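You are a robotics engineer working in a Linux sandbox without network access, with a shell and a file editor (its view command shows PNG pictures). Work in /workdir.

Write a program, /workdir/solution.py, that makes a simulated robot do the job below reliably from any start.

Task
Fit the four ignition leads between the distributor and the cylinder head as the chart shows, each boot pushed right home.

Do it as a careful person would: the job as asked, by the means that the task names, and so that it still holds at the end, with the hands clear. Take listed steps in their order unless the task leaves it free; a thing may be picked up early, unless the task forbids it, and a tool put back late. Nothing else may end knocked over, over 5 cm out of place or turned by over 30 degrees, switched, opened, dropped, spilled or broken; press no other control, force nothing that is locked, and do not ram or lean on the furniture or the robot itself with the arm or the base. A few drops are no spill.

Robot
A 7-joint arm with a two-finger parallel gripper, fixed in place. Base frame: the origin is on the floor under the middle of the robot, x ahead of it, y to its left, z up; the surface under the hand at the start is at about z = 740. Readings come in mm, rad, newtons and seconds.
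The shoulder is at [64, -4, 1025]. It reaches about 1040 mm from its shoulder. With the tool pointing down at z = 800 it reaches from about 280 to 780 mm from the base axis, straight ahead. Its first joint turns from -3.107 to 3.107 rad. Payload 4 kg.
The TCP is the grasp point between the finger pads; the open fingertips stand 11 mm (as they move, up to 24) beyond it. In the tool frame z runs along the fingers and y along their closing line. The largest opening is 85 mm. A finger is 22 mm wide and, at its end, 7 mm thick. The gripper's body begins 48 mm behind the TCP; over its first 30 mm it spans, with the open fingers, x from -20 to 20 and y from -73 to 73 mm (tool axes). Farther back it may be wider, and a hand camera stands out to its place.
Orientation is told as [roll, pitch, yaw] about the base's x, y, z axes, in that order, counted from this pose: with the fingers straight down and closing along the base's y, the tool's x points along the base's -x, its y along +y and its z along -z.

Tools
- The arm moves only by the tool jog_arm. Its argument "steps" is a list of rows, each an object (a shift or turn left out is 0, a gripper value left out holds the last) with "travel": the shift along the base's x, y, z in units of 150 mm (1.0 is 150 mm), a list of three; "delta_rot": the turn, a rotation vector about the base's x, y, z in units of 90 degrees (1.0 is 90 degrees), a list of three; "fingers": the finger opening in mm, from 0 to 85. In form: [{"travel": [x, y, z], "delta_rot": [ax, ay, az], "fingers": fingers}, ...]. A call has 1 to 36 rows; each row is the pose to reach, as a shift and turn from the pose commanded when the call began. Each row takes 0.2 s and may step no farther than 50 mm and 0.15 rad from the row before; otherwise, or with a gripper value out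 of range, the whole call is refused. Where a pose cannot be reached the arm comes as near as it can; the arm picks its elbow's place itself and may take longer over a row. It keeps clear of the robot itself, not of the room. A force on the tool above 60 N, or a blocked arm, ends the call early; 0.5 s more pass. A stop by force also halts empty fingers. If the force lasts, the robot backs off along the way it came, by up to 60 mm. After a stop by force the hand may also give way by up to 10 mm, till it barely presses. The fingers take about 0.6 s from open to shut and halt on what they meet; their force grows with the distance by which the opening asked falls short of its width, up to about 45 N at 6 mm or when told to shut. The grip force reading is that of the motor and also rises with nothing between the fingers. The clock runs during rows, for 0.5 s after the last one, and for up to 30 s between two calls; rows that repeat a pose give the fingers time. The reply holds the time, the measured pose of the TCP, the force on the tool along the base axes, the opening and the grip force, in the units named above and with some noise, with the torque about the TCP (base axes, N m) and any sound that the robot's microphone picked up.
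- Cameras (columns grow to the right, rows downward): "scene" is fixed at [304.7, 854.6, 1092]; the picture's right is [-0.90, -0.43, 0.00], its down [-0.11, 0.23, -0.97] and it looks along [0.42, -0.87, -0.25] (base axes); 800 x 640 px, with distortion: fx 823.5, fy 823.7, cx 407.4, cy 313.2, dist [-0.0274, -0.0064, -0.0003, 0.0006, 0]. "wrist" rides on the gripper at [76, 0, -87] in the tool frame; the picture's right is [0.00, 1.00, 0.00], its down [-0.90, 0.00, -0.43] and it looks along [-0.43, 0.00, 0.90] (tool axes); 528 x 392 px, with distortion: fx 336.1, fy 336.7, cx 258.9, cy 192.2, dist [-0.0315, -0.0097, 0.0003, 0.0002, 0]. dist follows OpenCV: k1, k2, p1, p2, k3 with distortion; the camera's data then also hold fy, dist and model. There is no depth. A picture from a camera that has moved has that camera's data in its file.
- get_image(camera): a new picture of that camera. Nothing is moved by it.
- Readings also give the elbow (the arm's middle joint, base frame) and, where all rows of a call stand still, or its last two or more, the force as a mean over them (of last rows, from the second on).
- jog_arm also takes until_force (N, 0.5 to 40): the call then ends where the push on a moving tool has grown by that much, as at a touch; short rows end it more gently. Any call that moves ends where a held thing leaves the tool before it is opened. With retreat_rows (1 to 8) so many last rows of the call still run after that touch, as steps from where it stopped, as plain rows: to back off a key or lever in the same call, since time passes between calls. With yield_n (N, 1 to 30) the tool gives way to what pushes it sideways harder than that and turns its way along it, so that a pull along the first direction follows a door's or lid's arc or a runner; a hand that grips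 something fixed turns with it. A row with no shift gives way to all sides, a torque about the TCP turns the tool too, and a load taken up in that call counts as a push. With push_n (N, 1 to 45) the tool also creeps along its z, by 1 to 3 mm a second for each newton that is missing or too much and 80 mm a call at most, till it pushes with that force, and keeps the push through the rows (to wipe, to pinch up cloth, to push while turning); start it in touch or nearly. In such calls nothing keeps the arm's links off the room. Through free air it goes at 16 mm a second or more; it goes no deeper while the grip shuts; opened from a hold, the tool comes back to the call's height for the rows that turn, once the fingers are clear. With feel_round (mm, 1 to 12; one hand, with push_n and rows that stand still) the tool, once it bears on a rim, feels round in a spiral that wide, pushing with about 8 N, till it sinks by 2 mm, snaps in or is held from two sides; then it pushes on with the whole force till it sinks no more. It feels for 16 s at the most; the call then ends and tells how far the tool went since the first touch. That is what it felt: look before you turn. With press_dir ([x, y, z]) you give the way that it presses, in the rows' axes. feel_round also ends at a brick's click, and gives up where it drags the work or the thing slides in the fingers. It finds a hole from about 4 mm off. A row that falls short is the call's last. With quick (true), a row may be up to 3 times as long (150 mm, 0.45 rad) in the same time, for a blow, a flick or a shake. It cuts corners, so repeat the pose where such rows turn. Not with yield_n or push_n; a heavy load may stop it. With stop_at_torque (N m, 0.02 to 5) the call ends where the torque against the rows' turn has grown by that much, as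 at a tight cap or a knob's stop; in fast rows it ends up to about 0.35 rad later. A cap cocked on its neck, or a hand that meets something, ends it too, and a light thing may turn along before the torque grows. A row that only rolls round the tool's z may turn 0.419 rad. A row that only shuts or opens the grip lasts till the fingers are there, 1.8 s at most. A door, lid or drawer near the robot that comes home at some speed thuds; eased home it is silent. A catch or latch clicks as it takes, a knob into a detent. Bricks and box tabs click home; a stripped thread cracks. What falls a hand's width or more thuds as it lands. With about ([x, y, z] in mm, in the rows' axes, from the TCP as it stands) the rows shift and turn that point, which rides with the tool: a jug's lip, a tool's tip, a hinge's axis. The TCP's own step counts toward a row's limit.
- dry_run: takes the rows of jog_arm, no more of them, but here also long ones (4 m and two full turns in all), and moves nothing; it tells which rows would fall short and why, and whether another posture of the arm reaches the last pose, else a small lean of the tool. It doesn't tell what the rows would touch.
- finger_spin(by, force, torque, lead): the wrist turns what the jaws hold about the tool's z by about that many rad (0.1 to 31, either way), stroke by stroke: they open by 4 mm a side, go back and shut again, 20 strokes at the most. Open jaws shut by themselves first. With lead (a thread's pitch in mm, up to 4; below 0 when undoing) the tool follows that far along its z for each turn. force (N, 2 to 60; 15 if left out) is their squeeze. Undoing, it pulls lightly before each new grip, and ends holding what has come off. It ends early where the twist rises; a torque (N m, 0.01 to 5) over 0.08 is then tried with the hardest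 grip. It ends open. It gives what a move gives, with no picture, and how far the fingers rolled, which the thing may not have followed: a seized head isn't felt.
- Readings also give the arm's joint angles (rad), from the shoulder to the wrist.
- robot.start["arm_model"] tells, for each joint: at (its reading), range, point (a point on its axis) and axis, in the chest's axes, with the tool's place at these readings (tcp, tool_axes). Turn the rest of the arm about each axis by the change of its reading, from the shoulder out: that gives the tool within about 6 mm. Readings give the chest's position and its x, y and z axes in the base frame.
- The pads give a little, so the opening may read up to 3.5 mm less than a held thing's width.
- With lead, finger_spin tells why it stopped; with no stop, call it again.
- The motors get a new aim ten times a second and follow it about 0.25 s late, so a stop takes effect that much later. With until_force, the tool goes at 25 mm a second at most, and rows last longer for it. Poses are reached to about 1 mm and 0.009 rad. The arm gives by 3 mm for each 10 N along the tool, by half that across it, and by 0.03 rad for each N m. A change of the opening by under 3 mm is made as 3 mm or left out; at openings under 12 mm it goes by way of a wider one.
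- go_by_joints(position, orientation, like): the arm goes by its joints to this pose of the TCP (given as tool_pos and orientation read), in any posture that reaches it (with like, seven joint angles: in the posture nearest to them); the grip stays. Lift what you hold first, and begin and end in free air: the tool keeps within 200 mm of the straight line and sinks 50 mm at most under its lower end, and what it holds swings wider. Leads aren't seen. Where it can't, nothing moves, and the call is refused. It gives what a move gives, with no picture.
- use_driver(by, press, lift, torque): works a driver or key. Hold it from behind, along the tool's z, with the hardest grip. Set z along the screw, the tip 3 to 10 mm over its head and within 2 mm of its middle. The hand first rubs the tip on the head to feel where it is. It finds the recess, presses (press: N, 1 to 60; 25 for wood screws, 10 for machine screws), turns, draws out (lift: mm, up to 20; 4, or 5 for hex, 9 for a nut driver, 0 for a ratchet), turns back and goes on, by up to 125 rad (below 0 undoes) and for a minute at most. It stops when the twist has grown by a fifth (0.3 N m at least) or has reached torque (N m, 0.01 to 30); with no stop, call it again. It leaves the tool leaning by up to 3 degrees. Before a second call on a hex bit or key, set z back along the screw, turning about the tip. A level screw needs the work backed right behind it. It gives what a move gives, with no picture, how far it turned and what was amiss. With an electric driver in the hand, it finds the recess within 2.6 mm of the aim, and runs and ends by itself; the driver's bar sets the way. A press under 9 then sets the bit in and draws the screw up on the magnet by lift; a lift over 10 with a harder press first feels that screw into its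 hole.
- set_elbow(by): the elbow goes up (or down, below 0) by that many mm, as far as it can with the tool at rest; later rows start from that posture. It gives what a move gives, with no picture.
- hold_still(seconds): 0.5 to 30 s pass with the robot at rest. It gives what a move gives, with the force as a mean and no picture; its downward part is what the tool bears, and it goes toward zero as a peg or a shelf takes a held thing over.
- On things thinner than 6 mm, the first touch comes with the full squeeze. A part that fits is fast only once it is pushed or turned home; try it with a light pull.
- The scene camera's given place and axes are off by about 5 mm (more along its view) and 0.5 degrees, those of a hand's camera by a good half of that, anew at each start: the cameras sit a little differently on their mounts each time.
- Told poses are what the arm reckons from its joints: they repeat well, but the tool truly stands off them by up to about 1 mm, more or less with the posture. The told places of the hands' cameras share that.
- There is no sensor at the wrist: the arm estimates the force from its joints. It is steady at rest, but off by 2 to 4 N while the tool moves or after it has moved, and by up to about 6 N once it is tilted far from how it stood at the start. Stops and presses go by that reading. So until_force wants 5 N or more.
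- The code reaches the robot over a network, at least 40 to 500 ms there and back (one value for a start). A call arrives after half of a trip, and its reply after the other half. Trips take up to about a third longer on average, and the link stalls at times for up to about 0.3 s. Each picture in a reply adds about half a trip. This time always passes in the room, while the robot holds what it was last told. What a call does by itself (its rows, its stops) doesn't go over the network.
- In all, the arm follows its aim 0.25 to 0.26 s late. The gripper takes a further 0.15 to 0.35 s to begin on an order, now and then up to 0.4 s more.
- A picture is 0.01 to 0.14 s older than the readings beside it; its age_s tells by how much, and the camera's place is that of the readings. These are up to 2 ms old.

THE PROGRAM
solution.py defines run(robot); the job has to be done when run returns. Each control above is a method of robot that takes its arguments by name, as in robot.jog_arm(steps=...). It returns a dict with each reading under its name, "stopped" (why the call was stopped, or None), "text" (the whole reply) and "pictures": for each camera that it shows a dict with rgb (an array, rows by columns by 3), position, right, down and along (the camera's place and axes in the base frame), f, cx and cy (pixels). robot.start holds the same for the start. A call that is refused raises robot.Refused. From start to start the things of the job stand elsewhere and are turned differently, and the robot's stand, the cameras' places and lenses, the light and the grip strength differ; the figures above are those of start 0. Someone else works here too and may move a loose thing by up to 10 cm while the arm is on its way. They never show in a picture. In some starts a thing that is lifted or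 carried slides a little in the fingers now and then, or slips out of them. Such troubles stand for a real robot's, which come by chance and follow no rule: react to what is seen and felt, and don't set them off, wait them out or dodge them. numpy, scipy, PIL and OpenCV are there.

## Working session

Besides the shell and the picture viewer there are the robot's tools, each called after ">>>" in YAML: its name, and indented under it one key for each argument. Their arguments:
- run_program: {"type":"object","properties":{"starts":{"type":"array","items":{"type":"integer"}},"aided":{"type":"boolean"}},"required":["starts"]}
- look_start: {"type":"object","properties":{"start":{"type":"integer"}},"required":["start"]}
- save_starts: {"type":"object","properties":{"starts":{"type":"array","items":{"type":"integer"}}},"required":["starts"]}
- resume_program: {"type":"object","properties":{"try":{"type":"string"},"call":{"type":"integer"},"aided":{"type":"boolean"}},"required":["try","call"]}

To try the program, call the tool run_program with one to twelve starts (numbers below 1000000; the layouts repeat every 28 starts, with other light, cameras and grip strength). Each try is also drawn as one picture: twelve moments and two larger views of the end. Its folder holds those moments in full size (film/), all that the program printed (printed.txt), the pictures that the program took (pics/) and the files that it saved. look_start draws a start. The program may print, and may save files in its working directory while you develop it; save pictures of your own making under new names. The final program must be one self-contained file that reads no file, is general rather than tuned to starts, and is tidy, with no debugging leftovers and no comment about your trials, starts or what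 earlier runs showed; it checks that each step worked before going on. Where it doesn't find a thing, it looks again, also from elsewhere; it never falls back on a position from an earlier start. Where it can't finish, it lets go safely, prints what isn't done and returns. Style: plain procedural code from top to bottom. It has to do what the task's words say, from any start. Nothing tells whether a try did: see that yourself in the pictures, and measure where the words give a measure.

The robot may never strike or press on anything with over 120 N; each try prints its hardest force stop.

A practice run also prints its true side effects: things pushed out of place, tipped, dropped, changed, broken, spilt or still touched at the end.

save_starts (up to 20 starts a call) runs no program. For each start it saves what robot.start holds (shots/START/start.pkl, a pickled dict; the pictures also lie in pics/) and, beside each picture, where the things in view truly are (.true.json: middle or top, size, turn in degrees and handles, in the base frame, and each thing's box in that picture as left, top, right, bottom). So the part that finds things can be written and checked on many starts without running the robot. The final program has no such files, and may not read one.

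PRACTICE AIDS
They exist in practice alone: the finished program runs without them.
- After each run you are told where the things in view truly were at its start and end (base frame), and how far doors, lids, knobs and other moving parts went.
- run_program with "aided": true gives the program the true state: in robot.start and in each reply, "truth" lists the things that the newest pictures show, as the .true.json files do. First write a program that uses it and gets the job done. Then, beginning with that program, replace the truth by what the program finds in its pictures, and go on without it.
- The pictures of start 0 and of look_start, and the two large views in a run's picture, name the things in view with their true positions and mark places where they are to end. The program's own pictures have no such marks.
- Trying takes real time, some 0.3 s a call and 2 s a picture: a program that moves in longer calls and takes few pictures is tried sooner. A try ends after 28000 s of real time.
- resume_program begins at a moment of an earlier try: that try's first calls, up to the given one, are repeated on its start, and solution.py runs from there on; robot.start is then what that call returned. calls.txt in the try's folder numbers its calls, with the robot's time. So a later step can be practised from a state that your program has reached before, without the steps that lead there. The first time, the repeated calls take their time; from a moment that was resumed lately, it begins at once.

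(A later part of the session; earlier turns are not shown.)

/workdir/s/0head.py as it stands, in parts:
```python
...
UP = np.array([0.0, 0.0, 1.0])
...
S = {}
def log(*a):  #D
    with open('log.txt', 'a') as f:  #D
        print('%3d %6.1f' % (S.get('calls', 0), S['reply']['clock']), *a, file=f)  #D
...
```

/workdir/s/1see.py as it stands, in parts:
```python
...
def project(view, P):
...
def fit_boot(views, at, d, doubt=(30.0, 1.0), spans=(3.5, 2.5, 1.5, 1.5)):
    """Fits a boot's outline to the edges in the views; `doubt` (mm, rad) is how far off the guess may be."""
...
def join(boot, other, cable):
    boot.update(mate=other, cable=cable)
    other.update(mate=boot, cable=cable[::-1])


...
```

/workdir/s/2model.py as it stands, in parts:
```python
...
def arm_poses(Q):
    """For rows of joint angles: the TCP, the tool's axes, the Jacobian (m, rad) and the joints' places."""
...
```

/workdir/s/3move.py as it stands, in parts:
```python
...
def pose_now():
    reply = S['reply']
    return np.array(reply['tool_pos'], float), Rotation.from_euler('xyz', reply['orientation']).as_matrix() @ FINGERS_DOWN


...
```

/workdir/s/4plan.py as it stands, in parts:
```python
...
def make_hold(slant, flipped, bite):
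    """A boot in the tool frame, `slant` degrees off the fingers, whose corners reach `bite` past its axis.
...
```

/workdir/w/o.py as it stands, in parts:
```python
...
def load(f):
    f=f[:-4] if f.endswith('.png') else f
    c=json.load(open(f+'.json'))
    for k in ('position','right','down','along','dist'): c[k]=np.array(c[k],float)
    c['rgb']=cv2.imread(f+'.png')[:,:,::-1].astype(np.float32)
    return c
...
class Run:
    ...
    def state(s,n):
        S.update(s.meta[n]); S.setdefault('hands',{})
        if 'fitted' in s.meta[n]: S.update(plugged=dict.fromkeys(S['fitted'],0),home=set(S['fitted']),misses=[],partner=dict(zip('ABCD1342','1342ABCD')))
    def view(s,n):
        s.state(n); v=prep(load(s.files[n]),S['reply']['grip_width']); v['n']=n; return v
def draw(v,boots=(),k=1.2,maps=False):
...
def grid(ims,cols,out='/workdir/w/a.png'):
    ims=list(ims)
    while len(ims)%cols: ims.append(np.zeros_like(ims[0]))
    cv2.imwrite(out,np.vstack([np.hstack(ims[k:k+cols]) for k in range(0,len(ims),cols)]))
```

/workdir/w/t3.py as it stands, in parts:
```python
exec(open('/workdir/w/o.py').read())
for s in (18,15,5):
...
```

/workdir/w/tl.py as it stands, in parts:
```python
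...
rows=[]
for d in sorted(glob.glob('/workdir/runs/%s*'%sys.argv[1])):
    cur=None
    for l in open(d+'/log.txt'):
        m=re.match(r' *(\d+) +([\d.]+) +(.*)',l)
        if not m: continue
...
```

```bash
cd /workdir && grep -h " hand " runs/016_start1/log.txt | sed -E 's/  +/ /g' | head -20 | cut -c1-120; cat > w/t1.py <<'E'
import glob,re,numpy as np
def nums(s): return [float(x) for x in re.findall(r'-?\d+\.?\d*(?:e-?\d+)?',s)]
ok=[];rim=[]
for d in glob.glob('/workdir/runs/016*'):
    P=[]
    for l in open(d+'/log.txt'):
        if '  push [' in l: P.append(nums(l)[5:11])
        if ' press ' in l:
            P=np.array(P)
            if 'home' in l: ok.append((P[P[:,5]>9.5,2].max(),*P[-2,3:5]))
            else: rim.append(P[-1]); print(d[-3:],l.split()[3],P[-1],P[-2,5],P[-3,5])
            P=[]
ok=np.array(ok); print(np.sort(ok[:,0]).round(0)); print(ok[:,1:].mean(0),ok[:,1:].std(0))
E
python3 w/t1.py
```

```text
 46 94.4 hand 18 [0.11 0.26 0.06] [ 0. 0. -0.] 15.1 ERR [0.23 0.11 0.31] tilt 90/90 yaw 70/68.0
 50 108.0 hand 19 [-0.7 -0.13 -0.4 ] [ 0. -0. -0.] 14.7 ERR [-0.76 0.36 0.42] tilt 0/7 yaw 150/-37.0
 62 120.5 hand 20 [0.41 0.25 0.24] [ 0. 0. -0.] 14.7 ERR [-0.47 1.07 1.58] tilt 0/7 yaw 127/-36.0
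110 193.4 hand 30 [-0.04 0.04 -0.02] [ 0. -0. -0.] 15.5 ERR [-0.48 0.1 0.41] tilt 29/29 yaw 179/-114.0
113 199.6 hand 31 [ 0.5 -0.05 0.28] [ 0. 0. -0.] 15.1 ERR [ 0.04 -0.27 0.86] tilt 0/0 yaw 28/155.0
172 286.4 hand 43 [-0.11 -0. -0.09] [-0. 0. -0.] 15.1 ERR [ 0.16 0.08 -0.6 ] tilt 90/90 yaw 70/71.0
176 301.9 hand 44 [-0.39 -0. -0.31] [-0.01 0. -0.05] 14.7 ERR [-0.01 0.96 0.06] tilt 0/9 yaw 102/82.0
187 314.2 hand 45 [ 0.02 -0.02 0.01] [-0.01 0. -0.05] 14.7 ERR [-0.11 0.47 -0.72] tilt 0/9 yaw 76/81.0
199 326.5 hand 46 [-0.41 0.1 -0.33] [-0.01 -0. -0.05] 14.7 ERR [ 0.13 0.69 -0.39] tilt 5/4 yaw 152/81.0
210 338.2 hand 47 [-0.26 -0.02 -0.21] [-0.01 0. -0.06] 14.7 ERR [ 0.1 1.09 -0.77] tilt 5/14 yaw 151/81.0
221 349.4 hand 48 [-0.45 -0.13 -0.37] [-0.01 0. -0.05] 14.7 ERR [-0.06 0.4 -0.02] tilt 0/9 yaw 66/81.0
232 360.7 hand 49 [-0.36 -0.29 -0.29] [-0.01 0. -0.05] 14.7 ERR [0.62 1.03 0.02] tilt 0/9 yaw 41/81.0
280 429.9 hand 59 [-0.13 -0.09 -0.07] [ 0. -0.01 -0. ] 16.0 ERR [ 0.05 -0.51 0.53] tilt 28/29 yaw 175/164.0
284 440.1 hand 60 [-0.41 -0.31 -0.23] [ 0. 0. -0.] 15.1 ERR [-0.48 -1.29 0.55] tilt 1/1 yaw 93/19.0
298 454.8 hand 61 [-0.78 -0.4 -0.45] [-0. -0. 0.] 15.1 ERR [-0.12 -1.45 0.37] tilt 0/1 yaw 48/19.0
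312 469.2 hand 62 [-0.39 -0.21 -0.23] [-0. -0. 0.] 15.1 ERR [ 0.18 -1.47 0.17] tilt 4/4 yaw 8/19.0
381 588.2 hand 74 [-0.05 0.3 -0.04] [ 0. -0. 0.] 14.7 ERR [-0.14 0.09 0.19] tilt 90/90 yaw 85/85.0
385 601.9 hand 75 [ 0.23 -0.02 0.19] [-0.01 0. -0.03] 14.7 ERR [ 0.2 -0.21 -0.21] tilt 1/9 yaw 138/51.0
398 615.5 hand 76 [-0.25 -0.26 -0.2 ] [-0.01 -0. -0.04] 14.7 ERR [ 0.8 0.12 -0.46] tilt 0/9 yaw 81/51.0
447 687.4 hand 86 [ 0. -0.01 0. ] [ 0. -0. -0.] 15.5 ERR [-0.62 -0.31 -0.3 ] tilt 34/35 yaw 21/-100.0
rt8 A [-2.9  -1.6  20.6   1.11 -0.15 13.3 ] 13.27 13.26
rt8 D [-1.6  -1.   22.2   0.85  1.06 13.27] 13.34 13.38
t22 D [-2.1  -1.7  24.3   1.29  0.56 12.74] 12.92 12.92
t22 D [-1.3  -1.2  22.4  -0.65  0.25 13.11] 13.1 13.06
t22 D [ 0.4  -0.9  22.4   1.3   0.87 12.44] 12.54 12.63
t22 D [-1.1   0.3  24.8   0.99  0.47 12.94] 13.0 13.15
t22 D [-1.8  -1.7  22.   -0.85  1.38 13.26] 13.26 13.22
t22 C [-0.8  -1.3  23.    0.03  0.35 13.04] 13.0 13.04
rt1 A [-1.4   0.1  23.3   0.55  0.65 14.33] 14.43 14.36
rt1 D [ 0.9  -1.   22.3  -0.18  0.63 12.83] 13.11 13.12
rt1 D [ 0.2  -1.1  24.8  -0.27  0.68 12.78] 12.78 12.78
rt1 D [-0.5  -1.1  21.5   0.35  0.9  12.78] 12.89 12.94
rt1 D [-0.6  -0.8  20.7   1.33 -1.03 13.13] 13.11 13.08
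rt1 D [-1.3  -2.8  20.2  -2.31  0.79 13.23] 13.21 13.16
rt1 2 [-2.1   0.   20.7   3.59  0.37 13.62] 13.57 13.62
rt1 2 [-1.8   0.9  20.9  -0.07 -0.4  13.32] 13.26 13.3
rt1 B [-1.7   0.   22.2   0.63  0.72 12.98] 13.05 13.05
[ 2.  3.  4.  4.  4.  4.  4.  4.  4.  4.  4.  5.  5.  5.  5.  5.  5.  6.
  6.  6.  6.  6.  6.  6.  6.  6.  6.  6.  6.  6.  7.  7.  7.  7.  7.  7.
  7.  7.  7.  7.  7.  7.  7.  7.  7.  7.  7.  7.  7.  8.  8.  8.  8.  8.
  8.  8.  8.  8.  8.  8.  8.  8.  8.  8.  8.  8.  8.  8.  9.  9.  9.  9.
  9.  9.  9.  9.  9.  9.  9.  9.  9.  9. 10. 10. 10. 10. 10. 10. 11. 11.
 12. 12. 13. 13. 13. 14. 15.]
[-0.00474227  0.17453608] [0.58678943 0.59925559]
```

```bash
cd /workdir && cat > w/t2.py <<'E'
exec(open('/workdir/w/o.py').read())
r=Run('016_start1'); ims=[]
for n in (43,44,74,75,18,19):
    im=cv2.imread(r.files[n])[150:392,160:360]; im=cv2.resize(im,None,fx=2.4,fy=2.4,interpolation=cv2.INTER_CUBIC)
    im=(255*(im/255.)**.7).astype(np.uint8); cv2.putText(im,str(n),(4,20),0,.7,(0,255,255),2); ims.append(im)
grid([ims[i] for i in (0,2,4,1,3,5)],3)
E
python3 w/t2.py
```

```text
(no output)
```

View /workdir/w/a.png

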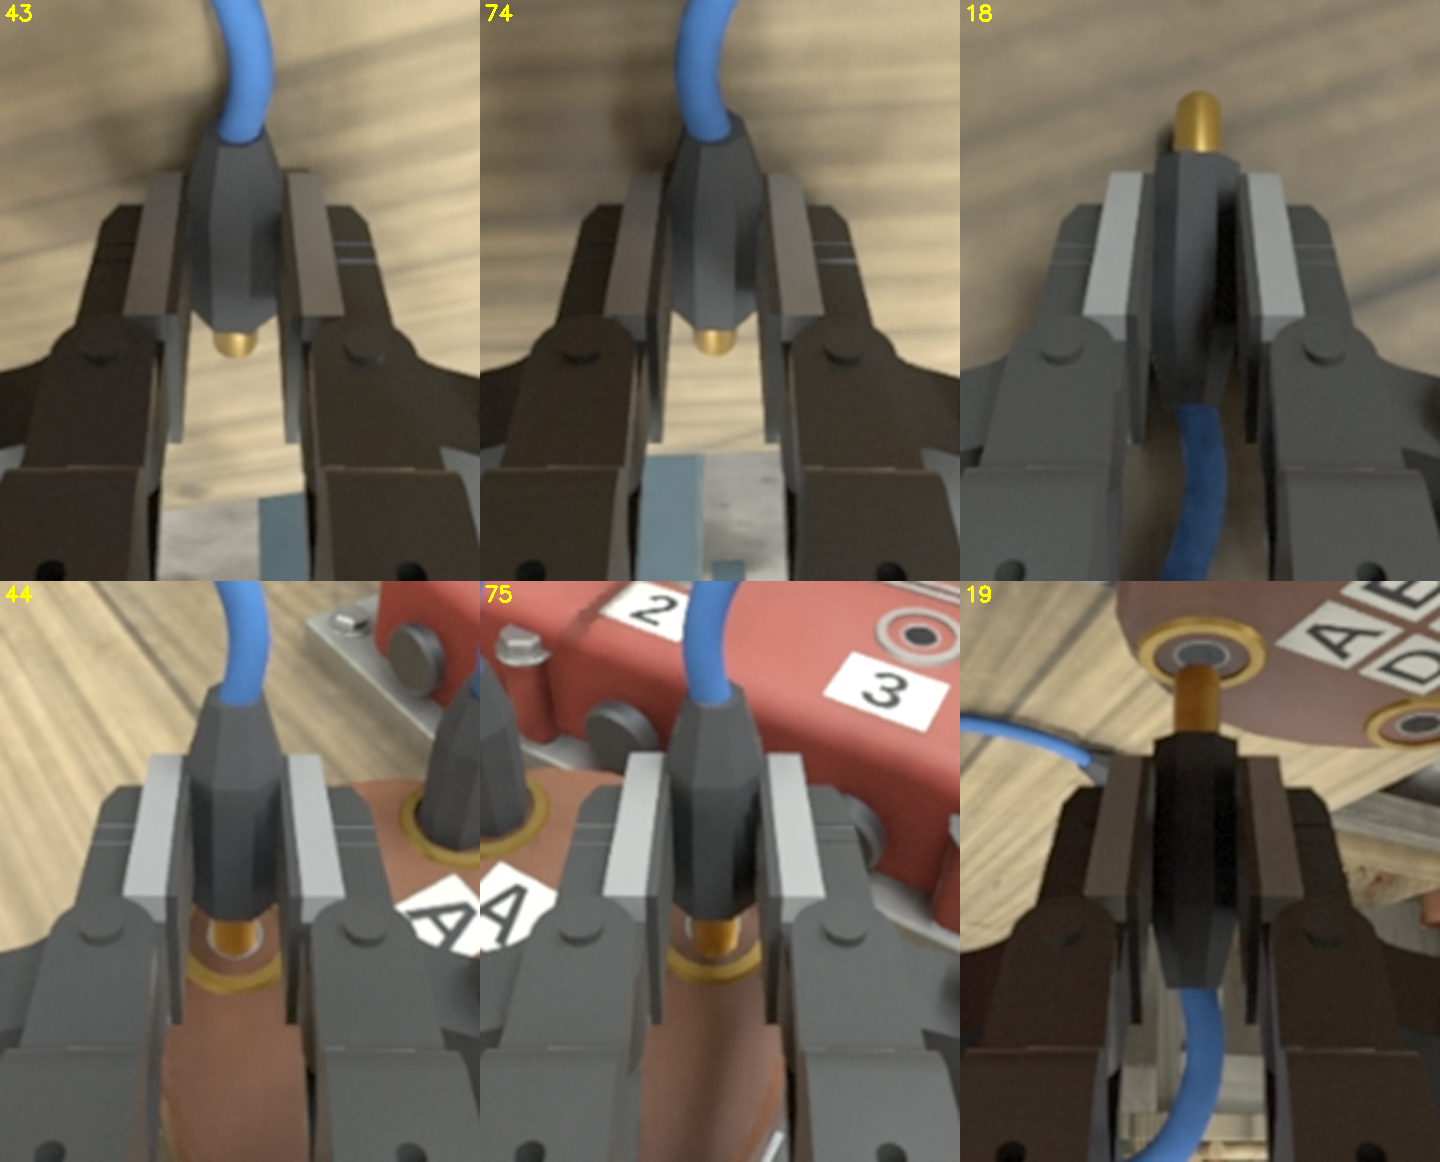

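```bash
cd /workdir && cat > w/t4.py <<'E'
exec(open('/workdir/w/o.py').read())
import re
def nums(s): return [float(x) for x in re.findall(r'-?\d+\.?\d*(?:e-?\d+)?',s)]
data=[]
for dd in sorted(glob.glob('/workdir/runs/%s*'%sys.argv[1])):
    r=Run(dd.split('/')[-1]); H=[]
    for l in open(dd+'/log.txt'):
        m=re.match(r' *(\d+) +([\d.]+) +(.*)',l)
        if not m: continue
        s=m[3]
        if s.startswith('====='): H=[]; name=s.split()[1]
        elif s.startswith('plan ') and 'kind' in s: k=eval(re.search(r"kind (\(.*?\))",s)[1])
        elif s.startswith('hand'):
            H.append(int(s.split()[1]))
            if len(H)==2:
                item=dict(run=dd[-2:],name=name,k=k,true=nums(s[s.index('ERR'):]),v=[])
                for n in H:
                    v=r.view(n); p,R=pose_now()
                    item['v'].append((v,p,R,S['origin'],S['yaw']))
                data.append(item)
pickle.dump(data,open('/tmp/hand.pkl','wb'))
E
python3 w/t4.py 016; cat > w/t5.py <<'E'
exec(open('/workdir/w/o.py').read())
data=pickle.load(open('/tmp/hand.pkl','rb'))
import collections; res=collections.defaultdict(list)
for it in data:
    hold=make_hold(*it['k']); e=[]
    for v,p,R,S['origin'],S['yaw'] in it['v']:
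        at,d=fit_boot([v],p+R@hold['at'],R@hold['d'],(3.0,0.3),(5.0,3.0,2.5,1.5,1.5))
        at,d=(at-p)@R,d@R; c=at-14*d-(hold['at']-14*hold['d'])
        e.append((np.degrees(d@hold['out']),c@hold['d'],c@hold['out']))
    e=np.array(e); res[it['k'][:2]].append((it['true'][4],*(e[1]-e[0]),e[0,0]))
for k,v in sorted(res.items()):
    v=np.array(sorted(v)); print(k)
    for j,n in enumerate(('true','est','along','out','before')): print('  %6s'%n,' '.join('%4.1f'%x for x in v[-24:,j]))
E
python3 w/t5.py
```

```text
(25, False)
    true  1.0  1.0  1.0  1.0  1.0  1.0  3.0
     est -6.4  4.4  4.6  6.1  7.6  7.7  8.7
   along -0.0  0.1  0.1 -0.6  1.4  0.2  1.6
     out  1.6 -1.1 -1.0 -2.0 -1.1 -1.9 -1.0
  before  4.5 -0.8 -2.6  0.9  0.9  0.4 -5.6
(35, False)
    true  1.0  1.0  1.0  1.0  1.0  1.0  1.0  1.0  1.0  1.0  1.0  1.0  1.0  1.0  1.0  1.0  1.0  1.0  1.0  1.0  1.0  1.0  2.0  7.0
     est -2.5 -2.1 -1.7 -1.7 -1.6 -1.4 -1.2 -0.8 -0.3 -0.2 -0.1  0.0  0.6  0.9  1.3  1.4  1.9  2.1  2.7  2.8  4.4  5.1  1.2 12.5
   along -0.5 -0.1 -0.6 -0.5 -0.5  0.1  0.1  0.4  0.3  0.2  0.1 -0.8  0.4  0.5 -0.3 -0.0  0.6 -0.4 -0.0 -0.0 -0.1  0.6  0.2  0.5
     out  0.3  0.5  0.1  0.2  0.2  0.4  0.3  0.4  0.2 -0.0  0.1 -0.4  0.0  0.0 -0.8 -0.8 -0.2 -1.3 -0.7 -0.7 -2.1 -1.2 -0.2 -3.3
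  before -2.5  3.3  2.6 -0.2  1.6  0.9  2.2 -0.4  0.0  3.0 -0.0  1.3  1.3 -2.5  4.0  2.5 -2.1  2.2 -3.5 -3.1  3.5  2.8  2.0  2.1
(45, False)
    true  0.0  0.0  0.0  0.0  0.0  1.0  1.0  1.0  1.0  2.0  2.0  3.0
     est -15.9 -12.2 -10.8 -1.0 -0.9 -16.2 -15.8 -14.2 -4.5 -14.5  9.9 -14.7
   along -1.2  0.0 -0.9  0.1 -0.2 -1.6 -0.8 -0.8  1.3 -1.2  0.7 -1.6
     out  3.5  3.0  2.3  0.3  0.2  3.4  3.6  3.1  0.4  3.1 -3.8  3.1
  before  4.1  4.8 -2.2 -14.6  4.0  0.7  7.7  1.3  4.3  4.1  2.0  4.1
(55, False)
    true  0.0  1.0  1.0  1.0  1.0  1.0
     est -28.0 -27.1 -19.9 -11.7 -3.4  6.0
   along -1.9 -1.3 -0.9 -0.6 -1.0 -0.0
     out  6.5  6.4  4.2  1.8  0.8 -1.5
  before  7.3  0.9  1.6  8.1  8.5 -5.0
(65, False)
    true  0.0  1.0  1.0  5.0
     est -1.9 -1.8  0.2  5.5
   along  0.5  0.7 -0.0  1.2
     out  0.3 -0.1 -0.2 -2.0
  before -6.6  0.2 -4.3 -1.4
(75, True)
    true  0.0  1.0  1.0  1.0  1.0  1.0  1.0  1.0  1.0  1.0  1.0  1.0  1.0  1.0  1.0  2.0  2.0  3.0  3.0  4.0  7.0  9.0  9.0
     est -0.3 -1.1 -0.5 -0.4 -0.2 -0.0  0.2  0.2  0.3  0.3  0.3  0.3  0.7  0.8  0.9 -0.5  1.0  2.1  2.2  3.6  7.1  8.2  8.6
   along  0.4 -0.2 -0.0  0.0  0.1 -0.1 -0.0 -0.1  0.1  0.2  0.2 -0.1  0.0  0.1 -0.1 -0.1 -0.1  0.3  0.2  0.2  0.5  1.1  1.2
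     out  0.6  0.0 -0.0 -0.0  0.1 -0.1 -0.1 -0.2  0.1  0.2 -0.3 -0.2 -0.1 -0.1 -0.3 -0.1 -0.4 -0.1 -0.2 -0.7 -1.3 -0.6 -0.7
  before  0.0  0.7  0.3  0.6 -0.0  0.7  0.6  0.8  0.4  0.2  0.6 -0.1 -0.1  0.0  0.4  0.9  1.1  0.1  0.6  0.4  0.9  0.1  0.3
(90, True)
    true  0.0  1.0
     est  0.8  0.4
   along -0.1  0.0
     out -0.3 -0.1
  before -1.0  0.4
```

```bash
cd /workdir && cat > w/t1.py <<'E'
exec(open('/workdir/w/o.py').read())
import re
def nums(s): return [float(x) for x in re.findall(r'-?\d+\.?\d*(?:e-?\d+)?',s)]
A=[];B=[]
for dd in sorted(glob.glob('/workdir/runs/016*')):
    r=Run(dd.split('/')[-1]); r.state(3); txt=open(dd+'/log.txt').read()
    ns=[n for m in re.findall(r'(?:survey|measure) (\[.*?\])',txt) for n in eval(m)]
    A+=[r.meta[n]['reply']['joint angles'] for n in ns]
    B+=[nums(l)[7:] for l in txt.splitlines() if l.startswith(' [')]
A=np.array(A);B=np.array(B)
def sv(Q): return np.linalg.svd(arm_poses(Q)[2],compute_uv=False)
for Q in (A,B):
    s=sv(Q); p,R,_,J=arm_poses(Q); o=np.argsort(s[:,-1])[:14]
    print(len(Q)); 
    for i in o: print(Q[i],'%.3f %.3f'%(s[i,-1],s[i].prod()),p[i].round(0),R[i,:,2])
print(np.sort(np.abs(A[:,5]))[:30]); print(sv(B)[:,-1].max())
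E
python3 w/t1.py; grep -h "gbj off" runs/016*/log.txt | wc -l;  grep -h "gbj off" runs/016*/log.txt | head -8 | sed -E 's/  +/ /g'
```

```text
876
[-0.25  0.64  0.22  1.93 -1.78  0.14 -0.6 ] 0.031 0.012 [ 612. -232.  847.] [ 0.53 -0.22 -0.82]
[-0.5   0.09 -1.05  2.07  0.49  0.43 -0.36] 0.044 0.011 [ 479.  196. 1037.] [ 0.57  0.19 -0.8 ]
[ 0.21  0.65  0.53  2.02 -1.93  0.17 -0.7 ] 0.050 0.017 [ 618. -131.  845.] [ 0.53 -0.22 -0.82]
[ 0.08  0.67  0.54  1.98 -1.81  0.26 -0.73] 0.051 0.018 [ 617. -183.  846.] [ 0.53 -0.21 -0.82]
[-1.1   0.64 -0.93  2.28 -1.33 -0.31 -1.33] 0.053 0.012 [ 488. -126.  851.] [ 0.5  -0.   -0.87]
[ 0.47  0.    0.47  2.14 -0.09  0.32  0.08] 0.057 0.012 [ 525.   10. 1035.] [ 0.63  0.02 -0.78]
[-0.2  -0.08 -0.45  2.2   0.43  0.38 -0.62] 0.059 0.012 [ 476.   61. 1036.] [ 0.63 -0.03 -0.78]
[-0.18 -0.07 -0.44  2.21  0.45  0.39 -0.65] 0.060 0.013 [ 475.   61. 1034.] [ 0.63 -0.03 -0.78]
[-0.7  -0.11 -0.72  2.2  -0.36  0.38  0.53] 0.060 0.011 [ 476.   52. 1036.] [ 0.61  0.08 -0.78]
[-0.32 -0.08 -0.46  2.2   0.37  0.39 -0.71] 0.062 0.013 [ 477.   17. 1035.] [ 0.61 -0.08 -0.78]
[-0.08 -0.01 -0.57  2.13  0.53  0.43 -0.64] 0.062 0.014 [ 475.  152. 1035.] [ 0.61  0.09 -0.79]
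[-0.14 -0.08 -0.4   2.2   0.42  0.39 -0.61] 0.063 0.013 [ 475.   61. 1035.] [ 0.62 -0.02 -0.78]
[-0.53 -0.1  -0.58  2.2  -0.28  0.36  0.44] 0.063 0.011 [ 477.   52. 1035.] [ 0.62  0.08 -0.78]
[-0.33  0.03 -0.34  2.11 -0.03  0.33  0.02] 0.063 0.013 [ 525.    9. 1034.] [ 0.62  0.02 -0.78]
24
[ 0.05  0.37  0.48  1.17  1.35 -0.29  0.33] 0.051 0.019 [ 815. -143. 1461.] [ 0.99 -0.1   0.08]
[ 1.92  1.02  1.44  2.38 -1.93 -0.27  0.62] 0.069 0.015 [ 468.  104. 1012.] [ 0.84 -0.48 -0.25]
[ 1.94  1.37  1.76  2.38 -1.08  0.25 -0.22] 0.073 0.018 [ 466.  107. 1011.] [ 0.84 -0.47 -0.26]
[-0.72 -0.29 -0.77  2.29 -0.    0.41 -0.38] 0.076 0.014 [ 426.   17. 1034.] [ 0.61 -0.14 -0.78]
[-0.95 -0.36 -0.87  2.3  -0.38  0.43  0.03] 0.091 0.015 [ 425.   16. 1030.] [ 0.61 -0.13 -0.78]
[-0.95 -0.36 -0.87  2.29 -0.37  0.43  0.02] 0.092 0.016 [ 428.   15. 1034.] [ 0.62 -0.13 -0.78]
[-0.95 -0.37 -0.88  2.29 -0.35  0.44 -0.01] 0.093 0.016 [ 425.   17. 1033.] [ 0.61 -0.14 -0.78]
[-0.95 -0.37 -0.88  2.29 -0.36  0.44  0.01] 0.093 0.016 [ 426.   19. 1033.] [ 0.61 -0.13 -0.78]
[-1.28 -0.41 -1.22  2.2  -0.6   0.44  0.13] 0.095 0.018 [ 470.   57. 1034.] [ 0.63 -0.11 -0.77]
[-1.3  -0.41 -1.27  2.17 -0.51  0.45  0.02] 0.096 0.019 [ 474.   63. 1035.] [ 0.62 -0.12 -0.77]
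[-1.32 -0.41 -1.32  2.14 -0.42  0.47 -0.08] 0.098 0.021 [ 476.   68. 1035.] [ 0.61 -0.14 -0.78]
[-1.32 -0.45 -1.25  2.17 -0.62  0.49  0.14] 0.104 0.020 [ 473.   66. 1034.] [ 0.62 -0.12 -0.78]
[-1.34 -0.45 -1.3   2.14 -0.52  0.49  0.02] 0.106 0.022 [ 478.   68. 1037.] [ 0.62 -0.14 -0.78]
[-1.16 -0.46 -1.08  2.23 -0.35  0.52 -0.31] 0.106 0.021 [ 430.   22. 1032.] [ 0.57 -0.23 -0.79]
[0.14 0.16 0.17 0.21 0.26 0.28 0.31 0.32 0.32 0.32 0.32 0.32 0.32 0.32 0.32 0.32 0.32 0.33 0.33 0.33 0.33 0.33 0.33 0.33 0.33 0.33 0.33 0.33 0.34 0.34]
0.17002996217557836
14
 85 150.9 gbj off [-0.32 -0.04 -0.04 2.16 0.07 0.38 -0.33] [-0.21 -0.05 0.06 2.16 0.09 0.38 -0.35] None
144 240.9 gbj off [ 0.1 -0. -0.61 1.9 0.42 0.71 -0.41] [-0.03 0. -0.74 1.89 0.42 0.71 -0.42] None
130 243.1 gbj off [ 0.11 0.29 -0.7 1.81 -0.1 0.04 -0.92] [ 0.1 0.3 -0.71 1.81 0.04 0.04 -1.05] None
 16 40.3 gbj off [ 0.12 -0.06 -0.52 2.15 0.46 0.49 -0.46] [ 0.01 -0.06 -0.62 2.15 0.43 0.49 -0.43] None
250 392.8 gbj off [ 0.63 -0.06 -0.04 2.16 0.53 0.51 -0.54] [ 0.52 -0.06 -0.14 2.16 0.51 0.51 -0.51] None
293 454.9 gbj off [-0.66 -0.02 -0.14 2.25 -0.58 0.8 -0.56] [-0.78 -0.02 -0.26 2.25 -0.59 0.8 -0.56] None
151 262.3 gbj off [ 0.14 0.07 -0.04 1.32 -0.75 0.61 0.55] [ 0.01 0.07 -0.19 1.31 -0.72 0.59 0.53] None
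243 408.9 gbj off [-0.18 0. 0.33 2.1 -0.38 0.45 0.27] [-0.08 0. 0.43 2.1 -0.39 0.45 0.28] None
```

```bash
cd /workdir && cat > w/t6.py <<'E'
exec(open('/workdir/w/o.py').read())
import re
data=[]
for dd in sorted(glob.glob('/workdir/runs/01[56]*')):
    r=Run(dd.split('/')[-1]); txt=open(dd+'/log.txt').read()
    for n,name,oc,h in re.findall(r'seat (\d+) .*?seated (\w) (\w+) (\S+)',txt,re.S):
        v=r.view(int(n)); data.append((v,name,oc,float(h),{k:S[k] for k in ('origin','yaw','sockets')},dd[-2:]))
pickle.dump(data,open('/tmp/seat.pkl','wb'))
data.sort(key=lambda x:-x[3]); ims=[]
for v,name,oc,h,st,run in data[:10]:
    S.update(st); im=draw(v,[{'at':S['sockets'][name],'d':-UP}],2.5); u=(project(v,S['sockets'][name]+15*UP)*2.5).astype(int)
    im=np.ascontiguousarray(im[u[1]-170:u[1]+170,u[0]-140:u[0]+140]); cv2.putText(im,'%s %s %s %.1f'%(run,name,oc,h),(4,20),0,.6,(0,255,255),2); ims.append(im)
grid(ims,5)
E
python3 w/t6.py
```

```text
Traceback (most recent call last):
  File "/workdir/w/t6.py", line 7, in <module>
    v=r.view(int(n)); data.append((v,name,oc,float(h),{k:S[k] for k in ('origin','yaw','sockets')},dd[-2:]))
  File "<string>", line 24, in view
IndexError: list index out of range
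```

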